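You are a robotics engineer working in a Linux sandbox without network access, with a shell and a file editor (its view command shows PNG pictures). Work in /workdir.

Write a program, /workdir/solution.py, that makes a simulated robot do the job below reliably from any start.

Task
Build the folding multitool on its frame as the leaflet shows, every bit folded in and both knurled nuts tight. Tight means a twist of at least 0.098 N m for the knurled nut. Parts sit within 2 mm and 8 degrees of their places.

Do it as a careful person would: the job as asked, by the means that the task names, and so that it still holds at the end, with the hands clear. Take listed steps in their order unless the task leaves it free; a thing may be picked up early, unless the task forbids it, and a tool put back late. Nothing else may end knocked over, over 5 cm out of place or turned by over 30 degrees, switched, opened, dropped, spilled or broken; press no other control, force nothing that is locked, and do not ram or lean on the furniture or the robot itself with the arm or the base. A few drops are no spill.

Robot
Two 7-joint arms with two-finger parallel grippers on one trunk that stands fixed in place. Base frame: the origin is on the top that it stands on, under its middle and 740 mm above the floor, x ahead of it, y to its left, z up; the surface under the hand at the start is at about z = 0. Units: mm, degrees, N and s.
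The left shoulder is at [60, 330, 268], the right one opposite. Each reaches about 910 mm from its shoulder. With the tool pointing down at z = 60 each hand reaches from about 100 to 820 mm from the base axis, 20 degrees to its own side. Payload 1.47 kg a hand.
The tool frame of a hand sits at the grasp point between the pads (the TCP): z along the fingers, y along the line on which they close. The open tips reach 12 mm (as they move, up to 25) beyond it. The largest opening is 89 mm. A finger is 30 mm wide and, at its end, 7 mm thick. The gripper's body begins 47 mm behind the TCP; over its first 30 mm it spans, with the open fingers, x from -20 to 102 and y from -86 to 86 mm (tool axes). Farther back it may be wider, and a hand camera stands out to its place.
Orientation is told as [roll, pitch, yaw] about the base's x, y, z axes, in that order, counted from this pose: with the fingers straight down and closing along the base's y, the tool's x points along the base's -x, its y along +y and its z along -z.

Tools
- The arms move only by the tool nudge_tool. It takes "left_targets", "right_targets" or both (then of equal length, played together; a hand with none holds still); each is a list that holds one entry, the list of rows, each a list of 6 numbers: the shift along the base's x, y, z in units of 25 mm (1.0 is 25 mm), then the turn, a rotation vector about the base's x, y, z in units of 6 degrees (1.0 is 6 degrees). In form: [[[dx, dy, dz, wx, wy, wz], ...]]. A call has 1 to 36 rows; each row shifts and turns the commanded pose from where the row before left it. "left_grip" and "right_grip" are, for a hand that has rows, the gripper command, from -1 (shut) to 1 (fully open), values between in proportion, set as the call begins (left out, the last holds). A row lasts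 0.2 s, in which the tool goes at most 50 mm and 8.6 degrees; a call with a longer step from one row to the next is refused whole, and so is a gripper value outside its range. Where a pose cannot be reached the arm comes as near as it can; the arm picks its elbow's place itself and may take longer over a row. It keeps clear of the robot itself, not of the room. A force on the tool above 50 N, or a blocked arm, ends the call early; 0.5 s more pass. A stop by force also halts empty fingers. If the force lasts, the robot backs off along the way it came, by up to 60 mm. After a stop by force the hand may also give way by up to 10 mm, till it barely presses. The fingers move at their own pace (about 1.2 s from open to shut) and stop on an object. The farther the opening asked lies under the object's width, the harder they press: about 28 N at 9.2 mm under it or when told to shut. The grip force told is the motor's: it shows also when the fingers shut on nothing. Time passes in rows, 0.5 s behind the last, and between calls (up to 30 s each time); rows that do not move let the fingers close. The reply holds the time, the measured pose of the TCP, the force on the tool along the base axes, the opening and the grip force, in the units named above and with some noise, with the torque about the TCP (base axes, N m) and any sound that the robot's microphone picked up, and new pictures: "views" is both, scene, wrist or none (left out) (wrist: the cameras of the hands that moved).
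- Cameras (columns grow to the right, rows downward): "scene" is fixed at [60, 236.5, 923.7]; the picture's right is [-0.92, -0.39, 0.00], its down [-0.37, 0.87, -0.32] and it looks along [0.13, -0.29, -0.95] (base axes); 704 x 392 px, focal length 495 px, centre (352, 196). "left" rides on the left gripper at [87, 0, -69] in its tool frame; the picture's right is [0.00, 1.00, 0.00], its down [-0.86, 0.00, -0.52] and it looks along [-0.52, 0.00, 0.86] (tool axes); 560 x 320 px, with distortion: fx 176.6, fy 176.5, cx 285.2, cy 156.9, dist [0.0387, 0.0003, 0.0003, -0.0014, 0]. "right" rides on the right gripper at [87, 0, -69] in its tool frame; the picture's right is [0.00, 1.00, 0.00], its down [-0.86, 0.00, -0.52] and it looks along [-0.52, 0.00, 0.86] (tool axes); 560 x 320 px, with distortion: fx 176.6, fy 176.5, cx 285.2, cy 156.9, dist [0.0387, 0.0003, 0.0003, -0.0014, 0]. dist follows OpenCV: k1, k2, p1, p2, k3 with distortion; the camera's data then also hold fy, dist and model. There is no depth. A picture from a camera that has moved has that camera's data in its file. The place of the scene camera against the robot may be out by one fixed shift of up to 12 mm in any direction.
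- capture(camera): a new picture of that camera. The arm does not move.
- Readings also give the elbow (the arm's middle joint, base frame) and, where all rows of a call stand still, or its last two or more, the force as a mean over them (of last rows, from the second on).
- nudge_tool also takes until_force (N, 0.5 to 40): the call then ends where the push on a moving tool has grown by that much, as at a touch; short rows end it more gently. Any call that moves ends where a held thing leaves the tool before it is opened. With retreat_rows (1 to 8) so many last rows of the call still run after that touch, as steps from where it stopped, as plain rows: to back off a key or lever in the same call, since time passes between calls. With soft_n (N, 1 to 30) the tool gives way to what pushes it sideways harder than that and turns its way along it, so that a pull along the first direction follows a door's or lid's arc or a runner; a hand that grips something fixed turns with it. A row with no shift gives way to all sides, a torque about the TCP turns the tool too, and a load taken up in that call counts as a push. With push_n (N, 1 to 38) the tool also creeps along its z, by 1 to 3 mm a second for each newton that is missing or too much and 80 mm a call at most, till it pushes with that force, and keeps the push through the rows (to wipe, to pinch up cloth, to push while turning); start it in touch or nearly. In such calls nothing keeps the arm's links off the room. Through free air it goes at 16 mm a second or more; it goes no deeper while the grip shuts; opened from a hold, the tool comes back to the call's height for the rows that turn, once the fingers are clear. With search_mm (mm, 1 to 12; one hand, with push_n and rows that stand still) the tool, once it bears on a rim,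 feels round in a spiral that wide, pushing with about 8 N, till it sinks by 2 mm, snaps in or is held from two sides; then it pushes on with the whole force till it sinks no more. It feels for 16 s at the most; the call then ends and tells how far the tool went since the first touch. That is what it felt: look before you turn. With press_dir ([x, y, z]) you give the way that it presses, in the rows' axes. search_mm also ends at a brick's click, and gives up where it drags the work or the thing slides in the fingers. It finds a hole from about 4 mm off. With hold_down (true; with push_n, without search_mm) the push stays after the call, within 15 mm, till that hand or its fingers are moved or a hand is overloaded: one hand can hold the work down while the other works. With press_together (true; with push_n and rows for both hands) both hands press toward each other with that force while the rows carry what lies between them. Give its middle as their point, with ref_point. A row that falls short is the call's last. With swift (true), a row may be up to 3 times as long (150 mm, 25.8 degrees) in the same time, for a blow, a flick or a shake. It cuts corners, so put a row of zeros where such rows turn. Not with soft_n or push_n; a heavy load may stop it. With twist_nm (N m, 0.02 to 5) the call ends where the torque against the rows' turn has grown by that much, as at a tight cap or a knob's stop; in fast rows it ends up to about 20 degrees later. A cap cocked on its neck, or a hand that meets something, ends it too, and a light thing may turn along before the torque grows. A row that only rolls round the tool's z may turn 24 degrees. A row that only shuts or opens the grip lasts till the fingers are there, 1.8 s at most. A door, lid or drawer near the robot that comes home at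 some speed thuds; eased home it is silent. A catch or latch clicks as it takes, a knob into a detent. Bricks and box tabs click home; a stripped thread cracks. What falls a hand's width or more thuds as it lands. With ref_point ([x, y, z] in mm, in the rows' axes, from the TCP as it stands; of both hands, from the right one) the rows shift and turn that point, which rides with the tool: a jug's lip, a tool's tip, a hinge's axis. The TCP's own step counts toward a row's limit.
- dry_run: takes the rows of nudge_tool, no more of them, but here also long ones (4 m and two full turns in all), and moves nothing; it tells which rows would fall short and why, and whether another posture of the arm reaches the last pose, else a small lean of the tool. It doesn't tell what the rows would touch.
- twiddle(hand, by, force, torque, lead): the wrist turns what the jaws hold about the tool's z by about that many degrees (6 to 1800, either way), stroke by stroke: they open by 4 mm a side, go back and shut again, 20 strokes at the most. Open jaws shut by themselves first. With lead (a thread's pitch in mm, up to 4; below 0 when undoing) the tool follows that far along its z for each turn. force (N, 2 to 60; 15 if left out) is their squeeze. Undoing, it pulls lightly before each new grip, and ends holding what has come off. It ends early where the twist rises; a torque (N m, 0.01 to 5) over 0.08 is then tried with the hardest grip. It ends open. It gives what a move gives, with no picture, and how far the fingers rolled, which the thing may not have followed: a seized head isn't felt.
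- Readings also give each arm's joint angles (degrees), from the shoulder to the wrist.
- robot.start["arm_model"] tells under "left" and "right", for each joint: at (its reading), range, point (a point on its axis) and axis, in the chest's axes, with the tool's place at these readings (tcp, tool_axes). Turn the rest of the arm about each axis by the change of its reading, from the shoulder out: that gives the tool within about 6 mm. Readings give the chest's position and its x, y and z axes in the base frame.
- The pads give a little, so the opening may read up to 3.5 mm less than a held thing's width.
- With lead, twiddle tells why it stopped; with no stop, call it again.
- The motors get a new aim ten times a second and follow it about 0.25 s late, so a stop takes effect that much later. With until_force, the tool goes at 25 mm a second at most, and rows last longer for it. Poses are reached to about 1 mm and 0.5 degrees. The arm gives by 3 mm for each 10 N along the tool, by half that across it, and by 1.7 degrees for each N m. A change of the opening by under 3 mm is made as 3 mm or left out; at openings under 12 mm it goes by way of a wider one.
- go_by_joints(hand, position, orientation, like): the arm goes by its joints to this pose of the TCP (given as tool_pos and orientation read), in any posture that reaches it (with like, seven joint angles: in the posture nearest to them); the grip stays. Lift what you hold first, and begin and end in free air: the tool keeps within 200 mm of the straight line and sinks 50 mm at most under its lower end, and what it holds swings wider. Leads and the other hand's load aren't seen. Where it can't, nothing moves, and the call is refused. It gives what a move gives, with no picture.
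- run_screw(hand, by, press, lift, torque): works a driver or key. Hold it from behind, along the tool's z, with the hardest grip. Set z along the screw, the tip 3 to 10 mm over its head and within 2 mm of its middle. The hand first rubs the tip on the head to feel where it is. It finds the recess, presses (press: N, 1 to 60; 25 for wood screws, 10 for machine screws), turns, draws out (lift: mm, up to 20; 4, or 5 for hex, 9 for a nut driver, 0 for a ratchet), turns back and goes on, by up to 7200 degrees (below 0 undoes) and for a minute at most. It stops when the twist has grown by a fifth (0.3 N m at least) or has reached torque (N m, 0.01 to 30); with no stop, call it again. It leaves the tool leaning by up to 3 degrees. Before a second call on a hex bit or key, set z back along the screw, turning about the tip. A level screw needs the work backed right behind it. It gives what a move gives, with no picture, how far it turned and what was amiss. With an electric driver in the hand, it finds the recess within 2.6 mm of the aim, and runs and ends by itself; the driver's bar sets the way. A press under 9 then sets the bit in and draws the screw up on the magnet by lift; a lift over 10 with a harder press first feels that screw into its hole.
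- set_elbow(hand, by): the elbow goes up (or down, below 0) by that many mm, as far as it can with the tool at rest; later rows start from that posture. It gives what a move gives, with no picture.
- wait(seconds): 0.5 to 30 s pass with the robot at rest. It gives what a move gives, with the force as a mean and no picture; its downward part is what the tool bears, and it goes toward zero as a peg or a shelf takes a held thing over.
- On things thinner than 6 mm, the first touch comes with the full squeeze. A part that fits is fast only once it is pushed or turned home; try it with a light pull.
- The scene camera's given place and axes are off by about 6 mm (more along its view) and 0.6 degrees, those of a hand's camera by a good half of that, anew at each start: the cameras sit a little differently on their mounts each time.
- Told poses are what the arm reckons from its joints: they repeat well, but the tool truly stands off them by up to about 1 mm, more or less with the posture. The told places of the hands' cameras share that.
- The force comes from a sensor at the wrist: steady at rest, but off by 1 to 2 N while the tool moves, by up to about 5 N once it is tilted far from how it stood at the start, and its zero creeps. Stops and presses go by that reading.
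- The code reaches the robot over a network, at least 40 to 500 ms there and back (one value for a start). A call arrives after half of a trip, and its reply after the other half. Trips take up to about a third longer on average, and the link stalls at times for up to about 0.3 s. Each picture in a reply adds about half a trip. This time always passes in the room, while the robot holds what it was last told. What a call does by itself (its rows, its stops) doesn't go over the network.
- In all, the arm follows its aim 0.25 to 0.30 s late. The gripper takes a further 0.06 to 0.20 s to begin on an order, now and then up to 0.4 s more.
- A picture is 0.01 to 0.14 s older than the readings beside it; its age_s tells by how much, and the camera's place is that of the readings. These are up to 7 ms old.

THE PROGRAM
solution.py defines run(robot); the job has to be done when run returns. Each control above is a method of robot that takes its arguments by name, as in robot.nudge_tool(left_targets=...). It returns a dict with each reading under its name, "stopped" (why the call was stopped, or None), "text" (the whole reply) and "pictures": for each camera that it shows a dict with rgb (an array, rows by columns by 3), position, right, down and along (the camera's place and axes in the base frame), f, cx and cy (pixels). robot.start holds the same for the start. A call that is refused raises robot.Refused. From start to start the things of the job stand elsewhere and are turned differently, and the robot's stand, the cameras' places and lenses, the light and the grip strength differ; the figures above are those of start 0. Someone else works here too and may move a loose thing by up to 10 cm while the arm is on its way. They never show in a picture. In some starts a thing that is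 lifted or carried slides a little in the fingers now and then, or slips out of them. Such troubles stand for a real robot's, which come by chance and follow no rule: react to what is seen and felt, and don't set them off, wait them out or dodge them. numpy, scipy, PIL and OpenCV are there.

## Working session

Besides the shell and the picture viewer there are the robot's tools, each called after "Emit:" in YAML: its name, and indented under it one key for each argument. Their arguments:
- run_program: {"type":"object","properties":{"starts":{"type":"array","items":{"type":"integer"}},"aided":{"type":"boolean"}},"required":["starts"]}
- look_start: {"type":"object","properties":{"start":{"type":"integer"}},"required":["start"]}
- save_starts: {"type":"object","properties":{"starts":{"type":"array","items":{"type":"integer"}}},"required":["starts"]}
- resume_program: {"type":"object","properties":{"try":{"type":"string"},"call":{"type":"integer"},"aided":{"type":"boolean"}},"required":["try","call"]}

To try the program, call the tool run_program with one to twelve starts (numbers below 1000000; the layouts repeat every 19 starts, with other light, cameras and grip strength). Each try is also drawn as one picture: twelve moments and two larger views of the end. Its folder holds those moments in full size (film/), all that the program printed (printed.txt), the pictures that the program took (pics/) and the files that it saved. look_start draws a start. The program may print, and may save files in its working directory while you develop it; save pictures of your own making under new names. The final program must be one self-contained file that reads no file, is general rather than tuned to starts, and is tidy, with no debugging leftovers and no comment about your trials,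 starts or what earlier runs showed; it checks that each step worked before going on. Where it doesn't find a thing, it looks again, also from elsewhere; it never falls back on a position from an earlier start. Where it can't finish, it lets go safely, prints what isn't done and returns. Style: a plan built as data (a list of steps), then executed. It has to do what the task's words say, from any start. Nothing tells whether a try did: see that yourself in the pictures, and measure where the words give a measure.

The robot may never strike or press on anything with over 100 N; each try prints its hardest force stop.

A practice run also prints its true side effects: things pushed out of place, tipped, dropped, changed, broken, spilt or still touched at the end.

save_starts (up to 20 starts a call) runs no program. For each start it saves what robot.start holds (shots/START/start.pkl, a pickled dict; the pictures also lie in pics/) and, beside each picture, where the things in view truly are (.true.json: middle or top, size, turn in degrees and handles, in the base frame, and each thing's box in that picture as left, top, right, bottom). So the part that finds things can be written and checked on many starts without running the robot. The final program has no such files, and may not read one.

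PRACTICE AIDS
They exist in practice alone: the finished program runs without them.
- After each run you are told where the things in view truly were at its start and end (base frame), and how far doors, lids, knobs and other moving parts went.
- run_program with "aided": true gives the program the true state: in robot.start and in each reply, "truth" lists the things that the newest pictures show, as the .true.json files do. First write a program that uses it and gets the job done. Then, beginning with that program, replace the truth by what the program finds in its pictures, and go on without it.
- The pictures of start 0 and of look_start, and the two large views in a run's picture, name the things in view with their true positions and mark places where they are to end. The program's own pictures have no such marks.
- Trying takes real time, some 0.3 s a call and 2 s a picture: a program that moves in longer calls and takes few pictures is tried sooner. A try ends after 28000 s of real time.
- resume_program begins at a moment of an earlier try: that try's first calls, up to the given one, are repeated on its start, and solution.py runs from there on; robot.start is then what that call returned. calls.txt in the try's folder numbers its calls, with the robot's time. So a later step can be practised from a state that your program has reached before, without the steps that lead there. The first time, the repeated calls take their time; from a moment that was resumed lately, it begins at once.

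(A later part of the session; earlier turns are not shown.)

```bash
cd /workdir && ls && ls dev src && wc -l src/*.py && cat dev/build.sh
```

```text
dev
pics
runs
shots
solution.py
src
start0
v
dev:
arm0.py
base0.py
base1.py
build.sh
cal.pkl
cal2.pkl
crop.py
debug.py
ed.py
exp1.py
exp2.py
exp3.py
exp30.py
exp4.py
exp5.py
exp6.py
exp7.py
leaf.py
lib.py
nonut.py
plan.py
poses.sh
resume.py
resumed.py
sheet.py
show.sh
t_a.py
t_cal.py
t_cal2.py
t_col.py
t_dim.py
t_elbow.py
t_find.py
t_meas.py
t_post.py
t_skew.py
t_stack.py

src:
10_base.py
20_view.py
30_shape.py
40_arm.py
50_bench.py
60_job.py
70_plan.py
   91 src/10_base.py
  132 src/20_view.py
  225 src/30_shape.py
  232 src/40_arm.py
  182 src/50_bench.py
  467 src/60_job.py
   54 src/70_plan.py
 1383 total
#!/bin/bash
cd /workdir; cat src/*.py > /tmp/sol.py
for f in "$@"; do cat dev/$f.py >> /tmp/sol.py; done
python3 -m py_compile /tmp/sol.py && cp /tmp/sol.py solution.py; python3 -m pyflakes /tmp/sol.py 2>/dev/null | grep -v "redefinition"
```

```bash
cd /workdir && cat src/10_base.py src/20_view.py src/30_shape.py
```

```text
from collections import namedtuple
from functools import cached_property
from itertools import product

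import cv2
import numpy as np
from numpy.lib.stride_tricks import sliding_window_view
from scipy.optimize import least_squares
from scipy.spatial.transform import Rotation

# Lengths are in mm, angles in degrees, places in the robot's base frame.
UP = np.array([0.0, 0.0, 1.0])


# ---------------------------------------------------------------- geometry

def turn(vector):
    return Rotation.from_rotvec(np.array(vector, float), degrees=True).as_matrix()


def rotvec(matrix):
    return Rotation.from_matrix(matrix).as_rotvec(degrees=True)


def wrap(angle, period=360.0):
    return (angle + period / 2) % period - period / 2


def heading(yaw):
    return np.array([np.cos(np.radians(yaw)), np.sin(np.radians(yaw)), 0.0])


def bearing(vector):
    return float(np.degrees(np.arctan2(vector[1], vector[0])))


def apart(a, b):
    """Distance between places, seen from above."""
    return np.linalg.norm((np.asarray(a) - np.asarray(b))[..., :2], axis=-1)


def lifted(place, z):
    return np.array([place[0], place[1], z], float)


def lattice(xs, ys):
    return np.stack(np.meshgrid(xs, ys, [0.0], indexing='ij'), -1)[:, :, 0]


def disc(radius, step):
    span = step * np.arange(-(radius // step), radius // step + 1)
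    points = lattice(span, span).reshape(-1, 3)
    return points[apart(points, 0) <= radius + step / 2]


class Frame:
    """A place and an attitude."""

    def __init__(self, origin, axes):
        self.origin, self.axes = np.array(origin, float), axes

    @classmethod
    def level(cls, origin, yaw):
        return cls(origin, turn(UP * yaw))

    @property
    def yaw(self):
        return bearing(self.axes[:, 0])

    @property
    def tilt(self):
        return float(np.degrees(np.arccos(np.clip(self.axes[2, 2], -1, 1))))

    def outer(self, points):
        return self.origin + np.asarray(points, float) @ self.axes.T

    def inner(self, points):
        return (np.asarray(points, float) - self.origin) @ self.axes

    def moved(self, by):
        """Shifted by by[:3] and turned by by[3:], both in the frame's own axes."""
        return Frame(self.outer(by[:3]), self.axes @ turn(by[3:]))

    def turned(self, angle):
        return self.moved([0, 0, 0, 0, 0, angle])

    def carrying(self, other):
        return Frame(self.outer(other.origin), self.axes @ other.axes)

    def seeing(self, other):
        return Frame(self.inner(other.origin), self.axes.T @ other.axes)


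# ---------------------------------------------------------------- pictures

BOARD_COLOUR = np.array([96, 110, 100], np.float32)


def sample(image, pixels, method=cv2.INTER_LINEAR):
    pixels = np.asarray(pixels, np.float32)
    grid = pixels if pixels.ndim == 3 else pixels[None]
    values = cv2.remap(image, grid[..., 0], grid[..., 1], method)
    return values if pixels.ndim == 3 else values[0]


def camera_frame(picture):
    axes = np.array([picture[key] for key in ('right', 'down', 'along')], float).T
    return Frame(picture['position'], Rotation.from_matrix(axes).as_matrix())


class View:
    """One picture with the camera that took it. The mount corrects the camera's told place."""

    def __init__(self, picture, told, mount, board_colour=None, finger_corners=None):
        self.rgb = np.asarray(picture['rgb'], np.float32)
        self.told, self.camera = told, told.moved(mount)
        self.focal = np.array([picture['f'], picture.get('fy', picture['f'])])
        self.centre = np.array([picture['cx'], picture['cy']])
        self.lens = np.zeros(5) if picture.get('dist') is None else picture['dist']
        self.fingers = None if finger_corners is None else self.project(finger_corners)
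        self.board_colour = self.greenest_colour() if board_colour is None else board_colour
        smooth = cv2.GaussianBlur(self.rgb, (0, 0), 0.6)
        self.du = cv2.Scharr(smooth, -1, 1, 0) / 32
        self.dv = cv2.Scharr(smooth, -1, 0, 1) / 32
        uu, vv, uv = ((a * b).sum(2) for a, b in ((self.du, self.du), (self.dv, self.dv), (self.du, self.dv)))
        grain = np.sqrt(np.percentile(uu + vv, 40)) + 0.7
        self.sway = np.dstack([uu - vv, 2 * uv]) / (uu + vv + (2.5 * grain) ** 2)[..., None]
        self.tints = {}

    def greenest_colour(self):
        """The colour of the green board, as this camera renders it."""
        pixels = self.project(lattice(np.arange(80, 460, 4), np.arange(-350, 350, 4)).reshape(-1, 3))
        colours = sample(cv2.blur(self.rgb, (5, 5)), pixels[self.shows(pixels)]) + 1
        warmth = np.log(colours[:, 0] / colours[:, 1])
        return np.median(colours[warmth <= np.percentile(warmth, 10) + 0.1], 0)

    @cached_property
    def hsv(self):
        balanced = cv2.GaussianBlur(self.rgb, (0, 0), 0.7) * (BOARD_COLOUR / self.board_colour)
        return cv2.split(cv2.cvtColor(balanced.astype(np.float32), cv2.COLOR_RGB2HSV))

    @cached_property
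    def contrast(self):
        """How much brighter each pixel is than its surroundings, in blue, where board and table are alike."""
        blue = self.rgb[..., 2]
        return np.log((cv2.GaussianBlur(blue, (0, 0), 0.7) + 5) / (cv2.medianBlur(blue.astype(np.uint8), 61) + 5.0))

    def tinted(self, tint):
        if tint not in self.tints:
            self.tints[tint] = tint(self).astype(np.float32)
        return self.tints[tint]

    def project(self, points):
        local = self.camera.inner(points)
        depth = np.maximum(local[..., 2], 1.0)
        x, y = local[..., 0] / depth, local[..., 1] / depth
        k1, k2, p1, p2, k3 = self.lens
        r = np.minimum(x * x + y * y, 9.0)
        gain = 1 + r * (k1 + r * (k2 + r * k3))
        bent = np.stack([x * gain + 2 * p1 * x * y + p2 * (r + 2 * x * x),
                         y * gain + 2 * p2 * x * y + p1 * (r + 2 * y * y)], -1)
        return np.where((local[..., 2:] > 1) & (r[..., None] < 4), self.centre + self.focal * bent, -999.0)

    def shows(self, pixels):
        """Which pixels lie in the picture and are not covered by the fingers."""
        shown = ((pixels > 3) & (pixels < np.array(self.rgb.shape[1::-1]) - 4)).all(-1)
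        if self.fingers is not None:
            u, v = pixels[..., 0], pixels[..., 1]
            between = (u > self.fingers[:, 0].min() + 2) & (u < self.fingers[:, 0].max() - 2) & (v < 280)
            shown &= between | (v < self.fingers[:, 1].min() - 3)
        return shown

    def edges(self, points, tangents):
        """Pixels and normals of edge points."""
        pixels = self.project(points)
        along = self.project(points + 0.1 * tangents) - pixels
        along /= np.maximum(np.linalg.norm(along, axis=-1, keepdims=True), 1e-9)
        return pixels, along[..., ::-1] * [1, -1]

    def agreement(self, pixels, normals):
        """Per edge point: 1 where the picture has an edge that runs the same way, about 0 in clutter."""
        sway = sample(self.sway, pixels)
        return sway[..., 0] * (normals[..., 0] ** 2 - normals[..., 1] ** 2) + sway[..., 1] * 2 * normals.prod(-1)

    def mean(self, values, pixels):
        """The mean over the pixels that are shown; less, if most of them are not."""
        shown = self.shows(pixels)
        return (values * shown).sum(-1) / np.maximum(shown.sum(-1), 0.5 * shown.shape[-1])

    def snap(self, pixels, normals, reach):
        """The picture's edges next to edge points, and the trust in each."""
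        steps = np.arange(-reach - 0.5, reach + 0.6, 0.25)
        line = pixels[:, None] + steps[:, None] * normals[:, None]
        du, dv = (sample(image, line, cv2.INTER_CUBIC) for image in (self.du, self.dv))
        slope = np.linalg.norm(du * normals[:, None, :1] + dv * normals[:, None, 1:], axis=2)
        before, middle, after = slope[:, :-4], slope[:, 2:-2], slope[:, 4:]
        crest = (middle >= slope[:, 1:-3]) & (middle >= slope[:, 3:-1])
        merit = crest * middle * np.exp(-(steps[2:-2] / reach) ** 2)
        best = np.arange(len(pixels)), merit.argmax(1)
        bend = np.minimum(before[best] - 2 * middle[best] + after[best], -1e-6)
        offset = steps[2:-2][best[1]] + np.clip(0.25 * (before[best] - after[best]) / bend, -0.3, 0.3)
        found = pixels + offset[:, None] * normals
        trust = (merit[best] > 0) * self.shows(pixels) * np.clip(self.agreement(found, normals), 0, 1)
        return found, trust


def ramp(values, low, high):
    return np.clip((values - low) / (high - low), 0, 1)


def coloured(hue, spread, saturation):
    def tint(view):
        return np.exp(-(wrap(view.hsv[0] - hue) / spread) ** 4) * ramp(view.hsv[1], saturation - 0.08, saturation + 0.08)
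    return tint


def steely(view):
    return ramp(view.contrast, 0.08, 0.4) * ramp(view.hsv[1], 0.32, 0.2)


def blackish(view):
    greenish = ramp(abs(wrap(view.hsv[0] - 140)), 70, 40) * ramp(view.hsv[1], 0.05, 0.12)
    return ramp(view.contrast, 0.0, -0.35) * ramp(view.hsv[1], 0.35, 0.22) * (1 - 0.7 * greenish)


# ---------------------------------------------------------------- what the things look like

def arc(x, radius, height, start=0.0, end=360.0, z=0.0):
    """A round wall, as points on its top edge, outward normals and heights. A hole has a negative radius."""
    count = max(4, int(abs(radius) * np.radians(end - start) / 0.8))
    rays = np.array([heading(start + (end - start) * (i + 0.5) / count) for i in range(count)])
    return [x, 0, z] + abs(radius) * rays, np.sign(radius) * rays, np.full(count, float(height))


def wall(a, b, height, z=0.0, spacing=1.0):
    """A straight wall whose outside is on the right on the way from a to b."""
    a, b = lifted(a, z), lifted(b, z)
    count = max(2, int(apart(a, b) / spacing))
    points = a + np.outer((np.arange(count) + 0.5) / count, b - a)
    return points, np.tile(np.cross(b - a, UP) / apart(a, b), (count, 1)), np.full(count, float(height))


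def flanks(start, end, half, height, z=0.0, spacing=1.0):
    return wall((start, -half), (end, -half), height, z, spacing), wall((end, half), (start, half), height, z, spacing)


class Shape:
    """A thing's look, in its own frame: the origin is on its top face and x runs along it.

    The strokes (from x, to x, half width) cover the patch that has its tint; the walls make its outline.
    The period is the turn after which it looks the same, 0 if it is round. The waist, where it is gripped,
    lies that far under the top, and up is the way that has to point up when it is fitted.
    """

    def __init__(self, tint, strokes, walls, thick, period, waist=None, up=UP):
        self.tint, self.strokes, self.thick, self.period = tint, strokes, thick, period
        self.waist, self.up = waist or thick / 2, np.array(up, float)
        self.points, self.normals, self.heights = (np.concatenate(column) for column in zip(*walls))
        self.extent = max(max(-a, b) + half for a, b, half in strokes) + 8
        self.cell = max(1.5, self.extent / 25)
        self.cells = int(self.extent / self.cell)
        points = disc(self.extent, 1.5 * self.cell)
        inside, *sides = self.stencil(points)
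        self.inside, self.around = points[inside], points[np.any(sides, 0)]

    def stencil(self, points):
        """Which points lie on the tinted patch, and which just beyond each of its ends and sides."""
        x, y = points[..., 0], points[..., 1]
        beyond = np.min([np.hypot(x - x.clip(a, b), y) - half for a, b, half in self.strokes], 0)
        band = (beyond > 3) & (beyond < 8)
        past = x - x.clip(self.strokes[0][0], self.strokes[-1][1])
        return beyond < 0, *(band & side for side in (past > abs(y), -past > abs(y), y >= abs(past), -y >= abs(past)))

    def contour(self, frame, view):
        """Points and tangents of the outline in a view: of a wall that faces the camera, its foot."""
        facing = ((frame.inner(view.camera.origin) - self.points) * self.normals).sum(1) > 0
        points = self.points - np.outer(facing * self.heights, UP)
        return frame.outer(points), np.cross(UP, self.normals) @ frame.axes.T

    def merit(self, frame, views, shifts=np.zeros((1, 3))):
        """How well outline and tint suit the views, from 0 to 1, for each shift. Glare may hide the tint in a view."""
        outlines, tints = [], []
        for view in views:
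            points, tangents = self.contour(frame, view)
            pixels, normals = view.edges(points + shifts[:, None], tangents)
            outlines.append(view.mean(view.agreement(pixels, normals), pixels))
            patches = (view.project(frame.outer(patch) + shifts[:, None]) for patch in (self.inside, self.around))
            inside, around = (view.mean(sample(view.tinted(self.tint), pixels), pixels) for pixels in patches)
            tints.append(inside - around)
        return (2 * np.mean(outlines, 0) + np.max(tints, 0)) / 3

    def search(self, frames, shifts, views):
        """The best of all frames, each with each shift."""
        merits = np.array([self.merit(frame, views, shifts) for frame in frames])
        frame, shift = np.unravel_index(merits.argmax(), merits.shape)
        return Frame(frames[frame].origin + shifts[shift], frames[frame].axes)

    def fit(self, frame, views, free=(0, 1, 5)):
        """The frame, changed in the free ones of its three shifts and three turns, that suits the edges best."""
        free = list(free)
        local = [(view, frame.inner(points), tangents @ frame.axes)
                 for view in views for points, tangents in [self.contour(frame, view)]]

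        def placed(values):
            by = np.zeros(6)
            by[free] = values
            return frame.moved(by)

        def contours(values):
            trial = placed(values)
            return [(view, trial.outer(points), tangents @ trial.axes.T) for view, points, tangents in local]

        return placed(adjust(contours, np.zeros(len(free)), np.array([3, 3, 3, 10, 10, 10.0])[free]))

    @cached_property
    def templates(self):
        """The stencil on a grid, for every tenth degree of yaw: the yaws and weights (yaw, region, cell)."""
        near = self.cell * np.arange(-self.cells, self.cells + 1)
        yaws = np.arange(0, max(self.period, 1), 10)
        masks = np.float32([self.stencil(lattice(near, near).reshape(-1, 3) @ turn(UP * yaw)) for yaw in yaws])
        return yaws, masks / masks.sum(2, keepdims=True)

    def spot(self, view, centre, reach, allowed=None):
        """The places round the centre, at its height, where the tint has this shape: (score, frame), best first."""
        span = np.arange(-reach - self.extent, reach + self.extent, self.cell)
        grid = centre + lattice(span, span)
        pixels = view.project(grid)
        valid = view.shows(pixels)
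        if allowed:
            valid[valid] = allowed(grid[valid])
        plan = sample(view.tinted(self.tint), pixels) * valid
        size = self.strokes[0][2] / self.cell
        blobs = cv2.GaussianBlur(plan, (0, 0), 0.7 * size) - cv2.GaussianBlur(plan, (0, 0), 1.8 * size)
        blobs *= apart(grid, centre) < reach
        at = np.nonzero(blobs > max(0.03, np.sort(blobs, None)[-4000:][0]))
        yaws, weights = self.templates
        window = (2 * self.cells + 1,) * 2
        inside, around = (sliding_window_view(np.pad(image, self.cells), window)[at].reshape(-1, weights.shape[2])
                          for image in (plan, plan + np.float32(0.3) * ~valid))
        scores = inside @ weights[:, 0].T - np.max([around @ weights[:, side].T for side in range(1, 5)], 0)
        places, best, spots = grid[at], scores.max(1), []
        while len(spots) < 8 and best.max(initial=0) > 0.15:
            i = best.argmax()
            spots.append((float(best[i]), Frame.level(places[i], yaws[scores[i].argmax()])))
            best[apart(places, places[i]) < 11] = 0
        return spots


class Roller(Shape):
    """A round thing that lies on its side. The profile lists (x, radius) along its axis."""

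    def __init__(self, tint, profile, period):
        self.profile = np.array(profile, float)
        (start, radius), end = profile[0], profile[-1][0]
        walls = [*flanks(start, end, radius, radius, -radius), *flanks(start, end, 0.1, 0)]
        super().__init__(tint, [((start + end) / 2,) * 2 + (0.8 * radius,)], walls, 2 * radius, period, up=(1, 0, 0))

    def contour(self, frame, view):
        eye = frame.inner(view.camera.origin) + self.waist * UP
        toward, axis = eye * [0, 1, 1] / np.linalg.norm(eye[1:]), np.array([1.0, 0.0, 0.0])
        across = np.cross(axis, toward)
        points, tangents = [], []
        for (x, radius), outward in ((self.profile[0], -1), (self.profile[-1], 1)):
            facing = outward * (eye[0] - x) > 0
            for angle in np.radians(np.arange(-84, 270 if facing else 90, 12)):
                points.append(x * axis + radius * (np.cos(angle) * toward + np.sin(angle) * across))
                tangents.append(np.cos(angle) * across - np.sin(angle) * toward)
        for a, b, side in ((a, b, side) for a, b in zip(self.profile, self.profile[1:]) for side in (-1, 1)):
            for x, radius in np.linspace(a, b, int(2 * (b[0] - a[0])))[1:-1]:
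                points.append(x * axis + side * radius * across)
                tangents.append((b[0] - a[0]) * axis + side * (b[1] - a[1]) * across)
        return frame.outer(np.array(points) - self.waist * UP), np.array(tangents) @ frame.axes.T


def adjust(contours, start, spread, reaches=(2.0, 1.5, 1.0, 1.0)):
    """Fit parameters so that contours(parameters), a list of (view, points, tangents), lie on the pictures' edges."""
    values = np.array(start, float)
    for reach in reaches:
        marks = []
        for view, points, tangents in contours(values):
            pixels, normals = view.edges(points, tangents)
            marks.append((normals, *view.snap(pixels, normals, reach)))

        def misses(trial):
            parts = [((view.project(points) - found) * normals).sum(1).clip(-9, 9) * trust
                     for (view, points, _), (normals, found, trust) in zip(contours(trial), marks)]
            return np.concatenate(parts + [0.3 * (trial - start) / spread])

        values = least_squares(misses, values, loss='soft_l1', f_scale=0.2 * reach, max_nfev=8).x
    return values


def bit_shape(tint):
    walls = [arc(0, 6.9, 5, 35, 325), arc(0, -2.7, 0), *flanks(8, 21, 3.3, 5), wall((22, -3), (22, 3), 0),
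             *flanks(25, 59, 1.7, 0, -2.5, 2)]
    return Shape(tint, [(0, 0, 7), (0, 19, 3.3)], walls, 5.0, 360)


BOARD_TOP, PEG_TOP, HOLDER_TOP, POST_TOP = 9.0, 21.0, 29.0, 65.0
POST_OFFSET = 37.0
BEVEL = 1.4  # the holder's outline shows this far under its top
BOARD_SIDES = (-280.0, 280.0), (-160.0, 110.0)  # in the holder's frame: x to the left, y toward the robot

HOLDER = Shape(coloured(35, 28, 0.22), [(-42, 42, 20)],
               [*flanks(-58.4, 58.4, 19.85, 0, -BEVEL, 2), wall((59.9, -18.3), (59.9, 18.3), 0, -BEVEL),
                wall((-59.9, 18.3), (-59.9, -18.3), 0, -BEVEL)], 20.0, 180)
POST = Shape(steely, [(0, 0, 2)], [arc(0, 1.6, 0), arc(0, 2.5, 0, z=-0.9)], 36.0, 0)
BITS = {'blue': bit_shape(coloured(221, 25, 0.35)), 'green': bit_shape(coloured(135, 28, 0.38)),
        'red': bit_shape(coloured(0, 12, 0.4)), 'purple': bit_shape(coloured(277, 25, 0.28)),
        'orange': bit_shape(coloured(21, 9, 0.58))}
SPACER = Shape(coloured(42, 11, 0.5), [(0, 0, 6)], [arc(0, 6, 5), arc(0, -2.7, 0)], 5.0, 0)
PLATE = Shape(blackish, [(-37, 37, 8)],
              [*flanks(-37, 37, 7.6, 3, spacing=2), arc(37, 7.6, 3, -90, 90), arc(-37, 7.6, 3, 90, 270),
               arc(37, -2.7, 0), arc(-37, -2.7, 0)], 4.0, 180)
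NUT = Shape(steely, [(0, 0, 7)], [arc(0, 5.2, 0), arc(0, 7.9, 6.8, z=-3.7)], 10.5, 0, 7.1)
NUT_UPSIDE_DOWN = Shape(steely, [(0, 0, 7)], [arc(0, 7.9, 0), arc(0, -2.4, 0)], 10.5, 0, 3.4, -UP)
NUT_ON_ITS_SIDE = Roller(steely, [(-3.4, 7.9), (3.4, 7.9), (7.1, 5.2)], 360)
SPACER_ON_ITS_SIDE = Roller(SPACER.tint, [(-2.5, 6), (2.5, 6)], 180)


def calibrate(views, holder):
    """The correction of a hand camera's told place, and the holder's frame, from several views of the holder."""
    corners = lattice((-50, 50), (-20, 20)).reshape(-1, 3)
    seen = []
    for view in views:
        shifts = np.concatenate([disc(15, 1.5) + UP * rise for rise in (-12, -6, 0, 6, 12)])
        frame = HOLDER.fit(HOLDER.search([holder], shifts, [view]), [view], (0, 1, 2, 5))
        seen.append(view.project(frame.outer(corners)))
    spread = np.array([3, 3, 3, 0.5, 0.5, 0.5, 20, 20, 20])

    def placed(values):
        for view in views:
            view.camera = view.told.moved(values[:6])
        return holder.moved([*values[6:8], 0, 0, 0, values[8]])

    def misses(values):
        points = placed(values).outer(corners)
        parts = [(view.project(points) - pixels).ravel() for view, pixels in zip(views, seen)]
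        return np.concatenate(parts + [0.3 * values / spread])

    def contours(values):
        frame = placed(values)
        return [(view, *HOLDER.contour(frame, view)) for view in views]

    values = least_squares(misses, np.zeros(9), loss='soft_l1').x
    values = least_squares(misses, values, loss='cauchy').x
    values = adjust(contours, values, 10 * spread, (1.5, 1.0, 1.0))
    return values[:6], placed(values)
```

```bash
cd /workdir && cat src/40_arm.py src/50_bench.py
```

```text
# ---------------------------------------------------------------- the hands

TIP = 25.2  # how far the shut finger tips reach beyond the TCP
CAMERA_OFFSET = 87.0
WIDE_OPEN = 89.0
THREAD_PITCH = 0.8
CRAMPED = 210.0  # nearer to its foot than this, an arm has to swing its elbow out
CLEAR = 76.0  # finger tips and what they hold pass over the posts at this height
ARM_FEET = {'left': np.array([60.0, 330.0, 0.0]), 'right': np.array([60.0, -330.0, 0.0])}
COLUMNS = [np.zeros(3), *ARM_FEET.values()]  # where the robot's trunk and arms stand on the table


class Trouble(Exception):
    """A step went wrong in a way that another try may mend."""


class Dropped(Trouble):
    """The held part has left the fingers."""

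    def __init__(self, kind):
        super().__init__(f'the {kind.name} slipped out of the fingers')
        self.kind = kind


class Pose(Frame):
    """A hand's pose, at its finger tips: x points away from its camera, y is the closing line, z runs up the fingers.

    The spin is the yaw as the wrist has it, so it may lie beyond half a turn. The lean is a rotation vector.
    """

    def __init__(self, tip, spin, lean=(0.0, 0.0, 0.0)):
        self.spin, self.lean = float(spin), np.array(lean, float)
        super().__init__(tip, turn(lean) @ turn(UP * spin))

    def shifted(self, by):
        return Pose(self.origin + by, self.spin, self.lean)

    def at_height(self, z):
        return self.shifted(UP * (z - self.origin[2]))

    def raised(self, z):
        return self.at_height(max(z, self.origin[2]))

    def drawn_back(self, by):
        return self.shifted(by * self.axes[:, 2])

    def toward(self, other, share):
        pairs = (self.origin, other.origin), (self.spin, other.spin), (self.lean, other.lean)
        return Pose(*(a + (b - a) * share for a, b in pairs))


def hand_hull(gap):
    """Outermost points of a hand: finger tips, finger links, the box on its back and its camera."""
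    return np.array([[x, side * y, z] for side in (-1, 1) for xs, y, z in (
        ((-15, 15), gap / 2 + 7, 0), ((-15, 15), 55 + gap / 3, 68), ((57,), 30, 105), ((-108,), 15, 90)) for x in xs])


def waypoints(poses, step, swing):
    way = list(poses[:1])
    for a, b in zip(poses, poses[1:]):
        angle = abs(b.spin - a.spin) + np.linalg.norm(b.lean - a.lean)
        count = int(np.ceil(max(np.linalg.norm(b.origin - a.origin) / step, angle / swing)))
        way += [a.toward(b, (i + 1) / count) for i in range(count)]
    return way


def rows_along(way):
    return [[*map(float, (b.outer(TIP * UP) - a.outer(TIP * UP)) / 25), *map(float, rotvec(b.axes @ a.axes.T) / 6)]
            for a, b in zip(way, way[1:])]


class Hand:
    """One arm. Rows go on from the commanded pose, the aim; the measured pose scatters round it."""

    def __init__(self, robot, name):
        self.robot, self.name, self.side = robot, name, 1 if name == 'left' else -1
        self.mount, self.board_colour = np.zeros(6), None
        self.load = None
        self.read(robot.start)
        self.camera = self.pose.seeing(camera_frame(robot.start['pictures'][name]))

    def spin_for(self, yaw, place, wrist=0.0):
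        """The spin with this yaw at which the last joint comes nearest to the given angle."""
        near = bearing(place - ARM_FEET[self.name]) + self.side * (wrist + 170)
        return near + wrap(yaw - near)

    def read(self, reply, aim=None):
        axes = Rotation.from_euler('xyz', reply[f'{self.name}_orientation'], degrees=True).as_matrix()
        hinge = np.cross(UP, axes[:, 2])
        size = np.linalg.norm(hinge)
        lean = hinge / max(size, 1e-9) * np.degrees(np.arctan2(size, axes[2, 2]))
        tcp = np.array(reply[f'{self.name}_tool_pos'], float)
        spin = self.spin_for(rotvec(turn(-lean) @ axes)[2], tcp + 250 * axes[:, 2], reply[f'{self.name}_joint angles'][6])
        self.pose = Pose(tcp - TIP * axes[:, 2], spin, lean)
        self.gap, self.joints = reply[f'{self.name}_finger_gap'], reply[f'{self.name}_joint angles']
        self.force = np.array(reply.get(f'{self.name}_mean force', reply[f'{self.name}_wrist_force']))
        self.on_aim = aim is not None and not reply.get('stopped') and np.linalg.norm(aim.origin - self.pose.origin) < 2.5
        self.readings = self.readings + 1 if self.on_aim else 1
        self.aim = aim.toward(self.pose, 1 / min(self.readings, 6)) if self.on_aim else self.pose
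        return reply.get('stopped')

    def nudge(self, way, gap=None, **options):
        if gap is not None:
            options[f'{self.name}_grip'] = float(np.clip((gap + 0.6) / 45 - 1, -1, 1))
        reply = self.robot.nudge_tool(**{f'{self.name}_targets': [rows_along([self.aim, *way])]}, **options)
        stopped = self.read(reply, None if 'push_n' in options else way[-1])
        if self.load and (self.gap < 2 or 'left the tool' in (stopped or '')):
            raise Dropped(self.load.kind)
        return stopped

    def move(self, *poses, step=40.0, gap=None, touch=None):
        """Go through the poses. With touch (N), stop at a push that hard and tell whether there was one."""
        options = {} if touch is None else {'until_force': touch}
        way = waypoints([self.aim, *poses], step, 8.0)[1:] + [poses[-1]] * (touch is None)
        misses = 0
        while way:
            part, way = way[:28], way[28:]
            stopped = self.nudge(waypoints([self.aim, part[0]], 45.0, 8.3)[1:-1] + part, gap, **options)
            if stopped and touch is not None:
                return True
            if stopped:
                raise Trouble(f'the {self.name} arm was stopped: {stopped}')
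            if not self.on_aim and touch is None:
                misses += 1
                if np.linalg.norm(self.pose.origin - part[-1].origin) > (40 if misses < 3 else 8):
                    raise Trouble(f'the {self.name} arm fell short of its aim')
                way = way or part[-1:] * (misses < 3)
        return False

    def close_in(self, pose, start, end, touch):
        """Come down the fingers' line from start to end short of a pose. The first stretch is repeated, making up
        for its sideways miss, till it runs true. Tells whether something was touched."""
        for _ in range(5):
            if self.move(pose.drawn_back(start), pose.drawn_back(start - 3.5), step=1.2, touch=touch):
                return True
            miss = apart(pose.inner(self.pose.origin), 0)
            if miss < 0.4:
                break
            self.aim = self.aim.toward(self.pose, 0.6)
        if miss > 2:
            raise Trouble(f'the {self.name} arm does not get into line')
        return self.move(self.aim.drawn_back(end - pose.inner(self.aim.origin)[2]), step=1.0, touch=touch)

    def work_down(self, z, step=1.0):
        """Take the held part down its post to a height. Where it is held up, it feels round for the way on."""
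        stalls = 0
        while stalls < 4:
            before = self.pose.origin[2]
            if before < z + 0.5 or not self.move(self.aim.at_height(z), step=step, touch=8):
                return
            stalls = stalls + 1 if self.pose.origin[2] > before - 0.4 else 0
            if stalls in (1, 3):
                self.nudge([self.aim] * 2, push_n=8, search_mm=2)

    def sideways_force(self, shift=0.0):
        self.nudge([self.aim.shifted(shift)] * 4)
        return self.force * [1, 1, 0]

    def ease(self, unloaded):
        """Shift till the held part no longer bears sideways on its post, or it would spin as the fingers open."""
        shift = 0.0
        for _ in range(8):
            push = self.sideways_force(shift) - unloaded
            if np.linalg.norm(push) < 0.5:
                return
            shift = 0.3 * push / np.linalg.norm(push)

    def overhang(self, pose):
        """How far the hand and what it holds hang under the middle of its finger tips."""
        points = hand_hull(self.gap)
        if self.load:
            points = np.concatenate([points, self.load.body()])
        return -(points @ pose.axes[2]).min()

    def outreach(self, pose):
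        return apart(pose.outer(285 * UP), ARM_FEET[self.name])

    def aloft(self, pose):
        return pose.raised(CLEAR + self.overhang(pose))

    def rise(self):
        self.move(self.aim.shifted(6 * UP), step=3)
        self.move(self.aloft(self.aim), step=25)

    def grip(self, gap):
        stopped = self.nudge([self.aim], gap)
        if stopped:
            raise Trouble(f'the {self.name} fingers were stopped: {stopped}')

    def twiddle(self, angle, twist):
        """Turn a nut that far, or till it resists with that twist (N m). Tells whether it did."""
        try:
            reply = self.robot.twiddle(hand=self.name, by=angle, force=15, torque=twist, lead=THREAD_PITCH * np.sign(angle))
        except self.robot.Refused:
            self.read(self.robot.wait(seconds=0.5))
            self.grip(24)
            return False
        return 'torque' in (self.read(reply) or '')

    def reaches(self, *poses):
        rows = rows_along(waypoints([self.aim, *poses], 120.0, 45.0))
        return not rows or 'every row is in reach' in self.robot.dry_run(**{f'{self.name}_targets': [rows]})['text']

    def look(self):
        picture = self.robot.capture(camera=self.name)['pictures'][self.name]
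        corners = self.pose.outer([[-15, -self.gap / 2, 0], [-15, self.gap / 2, 0]])
        view = View(picture, self.pose.carrying(self.camera), self.mount, self.board_colour, corners)
        self.board_colour = view.board_colour
        return view

    def looking_at(self, place, yaw, z=CLEAR, back=0.0):
        """The pose with the camera straight above a place, or that far short of it."""
        tip = lifted(place, z) + (CAMERA_OFFSET - back) * heading(yaw)
        return Pose(tip, self.spin_for(yaw, tip))

    def keep_elbow_up(self):
        """Left alone, the elbow wanders sideways and down, toward the walls."""
        if abs(np.sin(np.radians(self.joints[1])) * np.sin(np.radians(self.joints[2]))) > 0.28:
            try:
                self.read(self.robot.set_elbow(hand=self.name, by=300))
            except self.robot.Refused:
                pass

    def sweep(self, poses, gap=None):
        """Go through poses in free air, a stretch at a time."""
        way = waypoints([self.aim, *poses], 25.0 if self.load else 40.0, 8.0)[1:]
        count = int(np.ceil(len(way) / 12))
        for i in range(count):
            self.move(*way[i * len(way) // count:(i + 1) * len(way) // count], step=45.0, gap=gap)
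            self.keep_elbow_up()


# ---------------------------------------------------------------- what stands where

class Kind:
    """A kind of part: its shapes (the right way up first), where the fingers may take it and how wide it is there
    (the proper place first), and the pegs (place, radius) that it rests on at first."""

    def __init__(self, name, shapes, holds, pegs, count=1):
        self.name, self.shapes, self.holds, self.pegs, self.count = name, shapes, holds, pegs, count
        self.shape = shapes[0]


KINDS = {kind.name: kind for kind in [
    *(Kind(f'{colour} bit', [shape], [(0, 14), (23, 7), (42, 4)], [(0, 4.5), (48, 9)]) for colour, shape in BITS.items()),
    Kind('spacer', [SPACER, SPACER_ON_ITS_SIDE], [(0, 12)], [(0, 4.5)], 5),
    Kind('plate', [PLATE], [(0, 16), (25, 16), (-25, 16), (40, 16), (-40, 16)], [(-37, 4.5), (37, 4.5)]),
    Kind('nut', [NUT, NUT_UPSIDE_DOWN, NUT_ON_ITS_SIDE], [(0, 16)], [], 2)]}


class Thing:
    """A part with its frame: in the room if it lies loose, in the hand if it is held."""

    def __init__(self, kind, frame, score=1.0, shape=None):
        self.kind, self.frame, self.score, self.shape = kind, frame, score, shape or kind.shape

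    def body(self):
        """Points round its top and its foot."""
        points = self.shape.points
        return self.frame.outer(np.concatenate([points, points * [1, 1, 0] - self.shape.thick * UP]))


def clearance(points, gap, width):
    """How far the nearest of the points (in a hand's frame) stays from the hand as its fingers shut from gap to width."""
    x, y, z = points[:, 0], abs(points[:, 1]), points[:, 2]
    outside = gap / 2 + np.interp(z, [0, 8, 14, 38, 68], [7.5, 7.5, 12, 12, 52])
    fingers = np.max([abs(x) - 15, y - outside, width / 2 - y, -5 * z], 0)
    body = np.max([x - np.interp(z, [68, 100], [20, 60]), -112 - x, y - 90, 62 - z], 0)
    return float(np.minimum(fingers, body).min(initial=99))


class Bench:
    """The holder, the board under it, the leaflet behind the board, the loose parts and the empty pegs."""

    def __init__(self):
        self.holder = None
        self.stack_top = HOLDER_TOP
        self.loose = []
        self.pegs = np.zeros((0, 3))
        self.missing = {kind: kind.count for kind in KINDS.values()}

    def post(self, side):
        return self.holder.outer([side * POST_OFFSET, 0, POST_TOP - HOLDER_TOP])

    def ground(self, points):
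        """The height of the table, the board or the holder at these places."""
        local = self.holder.inner(points)
        over_board = np.all([(low < local[..., i]) & (local[..., i] < high) for i, (low, high) in enumerate(BOARD_SIDES)], 0)
        return np.where((abs(local[..., :2]) < (60, 20)).all(-1), HOLDER_TOP, BOARD_TOP * over_board)

    def room(self, points):
        """How far points are from the leaflet, which leans back behind the board, and from the side walls."""
        leaflet = self.holder.inner(points)[..., 1] - BOARD_SIDES[1][0] + 18 + 0.5 * points[..., 2]
        return np.minimum(leaflet, 630 - abs(points[..., 1]))

    def admits(self, pose, gap):
        return self.holder is None or self.room(pose.outer(hand_hull(gap))).min() > 0

    def unhidden(self, view, kind):
        """A test of the places where a loose part could show: not behind the robot or the work, not on the leaflet."""
        eye = view.camera.origin

        def allowed(points):
            rays = points - eye
            free = (self.room(eye - rays * eye[2] / rays[..., 2:]) > -4) & (points[..., 0] > -30)
            for foot, radius in zip(COLUMNS, (62, 72, 72)):
                share = ((foot - eye)[:2] * rays[..., :2]).sum(-1) / np.maximum(apart(rays, 0) ** 2, 1)
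                free &= apart(eye + share.clip(0, 1)[..., None] * rays, foot) > radius
            for z in np.arange(HOLDER_TOP, POST_TOP + 6, 8):
                local = abs(self.holder.inner(eye + rays * (z - eye[2]) / rays[..., 2:]))
                if kind.name == 'plate':
                    free &= (local[..., 0] > 48) | (local[..., 1] > 11)
                elif kind.count > 1:
                    free &= apart(local, [POST_OFFSET, 0, 0]) > 10
            return free

        return allowed

    def spot(self, kind, view, centre, reach):
        return kind.shape.spot(view, centre, reach, self.unhidden(view, kind))

    def take_stock(self, views, kinds):
        """Note anew where the views suggest parts of these kinds."""
        for kind in kinds:
            found = []
            for view in views:
                below = lifted(view.camera.origin, 15 if kind.name == 'nut' else 20)
                for score, frame in self.spot(kind, view, below, 1.5 * view.camera.origin[2]):
                    slant = apart(frame.origin, below) / view.camera.origin[2]
                    found.append(Thing(kind, frame, score * (1 - 0.15 * slant)))
            kept = []
            for thing in sorted(found, key=lambda thing: -thing.score):
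                if all(apart(thing.frame.origin, other.frame.origin) > 26 for other in kept):
                    kept.append(thing)
            self.loose = [thing for thing in self.loose if thing.kind is not kind] + kept[:self.missing[kind] + 1]

    def likely(self, kind):
        """The loose things that are taken for parts of this kind."""
        things = sorted((thing for thing in self.loose if thing.kind is kind), key=lambda thing: -thing.score)
        return things[:self.missing[kind]]

    def locate(self, shape, rough, views):
        """A thing's frame, from a rough one, a view from above and one from the side.

        Most likely it lies level on something known; else it lies level at another height, or leans.
        """
        above, turning = views[0], [5] * bool(shape.period)
        long = shape.period and shape.up[2] > 0
        turns = [angle + flip for angle in (-8, -4, 0, 4, 8) for flip in range(0, shape.period, 180)]
        turns = turns if long else range(0, max(shape.period, 1), 15)
        if not long:
            rough = Frame.level(lifted(rough.origin, max(rough.origin[2], self.ground(rough.origin) + shape.thick)), 0)
        frame = shape.search([rough.turned(angle) for angle in turns], disc(6, 0.8), [above])
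        frame = shape.fit(frame, [above], [0, 1, *turning])
        ray = above.camera.origin - frame.origin
        ray /= ray[2]
        supports = np.array([self.ground(frame.origin), PEG_TOP])
        resting = shape.search([frame], np.outer(supports + shape.thick - frame.origin[2], ray), views)
        rises = np.outer(np.arange(shape.thick, 66) - frame.origin[2], ray)
        choices = [(shape.fit(resting, views, [0, 1, *turning]), 0.0),
                   (shape.fit(shape.search([frame], rises, views), views, [0, 1, 2, *turning]), 0.08)]
        if long:
            choices.append((shape.search([frame.moved([0, 0, 0, 0, pitch, 0]) for pitch in range(-42, 43, 6)], rises, views), 0.1))
        best = max(choices, key=lambda choice: shape.merit(choice[0], views)[0] - choice[1])[0]
        return shape.fit(best, [above], [0, 1]) if best.tilt < 1 else best

    def measure(self, thing, views):
        """Find a thing anew in close views. Tells whether it is there."""
        place, roughs = thing.frame.origin, []
        spots = [frame for view in views for _, frame in self.spot(thing.kind, view, place, 30)[:2]]
        for frame in spots + [Frame.level(place, thing.frame.yaw)]:
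            if all(apart(frame.origin, other.origin) > 4 for other in roughs):
                roughs.append(frame)
        results = [(shape.merit(frame, views)[0], frame, shape) for shape in thing.kind.shapes
                   for frame in (self.locate(shape, rough, views) for rough in roughs)]
        merit, frame, shape = max(results, key=lambda result: result[0] - apart(result[1].origin, place) / 150)
        if merit > 0.4:
            thing.score, thing.frame, thing.shape = 1 + merit, frame, shape
        return merit > 0.4

    def remove(self, thing):
        """A thing has been picked up; the pegs that it may have rested on stay."""
        self.loose.remove(thing)
        foot = thing.frame.outer([0, 0, -thing.shape.thick])
        if thing.frame.tilt < 5 and abs(foot[2] - PEG_TOP) < 1:
            for x, radius in thing.kind.pegs:
                rim = thing.frame.outer(arc(x, radius, 0, z=1 - thing.shape.thick)[0])
                self.pegs = np.concatenate([self.pegs, self.holder.inner(rim)])

    def obstacles(self, but=None):
        """Points on top of everything that stands on the table."""
        posts = [arc(side * POST_OFFSET, 3 if self.missing[KINDS['plate']] else 8, 0, z=z - HOLDER_TOP)[0]
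                 for side in (-1, 1) for z in (POST_TOP, POST_TOP + 4)]
        stack = lattice(np.arange(-44, 45, 4), (-7, 0, 7)).reshape(-1, 3) + (self.stack_top - HOLDER_TOP) * UP
        (left, right), (far, near) = BOARD_SIDES
        corners = [(left, far), (right, far), (right, near), (left, near)]
        rim = [wall(a, b, 0, BOARD_TOP - HOLDER_TOP, 4)[0] for a, b in zip(corners, np.roll(corners, 1, 0))]
        things = [thing.body() for kind in KINDS.values() for thing in self.likely(kind) if thing is not but]
        fixed = np.concatenate([HOLDER.points + BEVEL * UP, stack, self.pegs, *posts, *rim])
        return np.concatenate([self.holder.outer(fixed), *things])

    def free_places(self):
        """Places on the board near the holder, the roomiest first."""
        obstacles = self.obstacles()
        places = self.holder.outer(lattice(np.arange(-90, 91, 15), (-105, -90, -75, 60, 70)).reshape(-1, 3))
        body = lattice((-45, -20, 0, 20, 45), (0,)).reshape(-1, 3) @ self.holder.axes.T

        def merit(place):
            room = apart(obstacles[:, None], place + body).min()
            return min(room, 40) - apart(place, self.holder.outer([0, -90, 0])) / 50

        return [lifted(place, BOARD_TOP) for place in sorted(places, key=merit, reverse=True)]
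```

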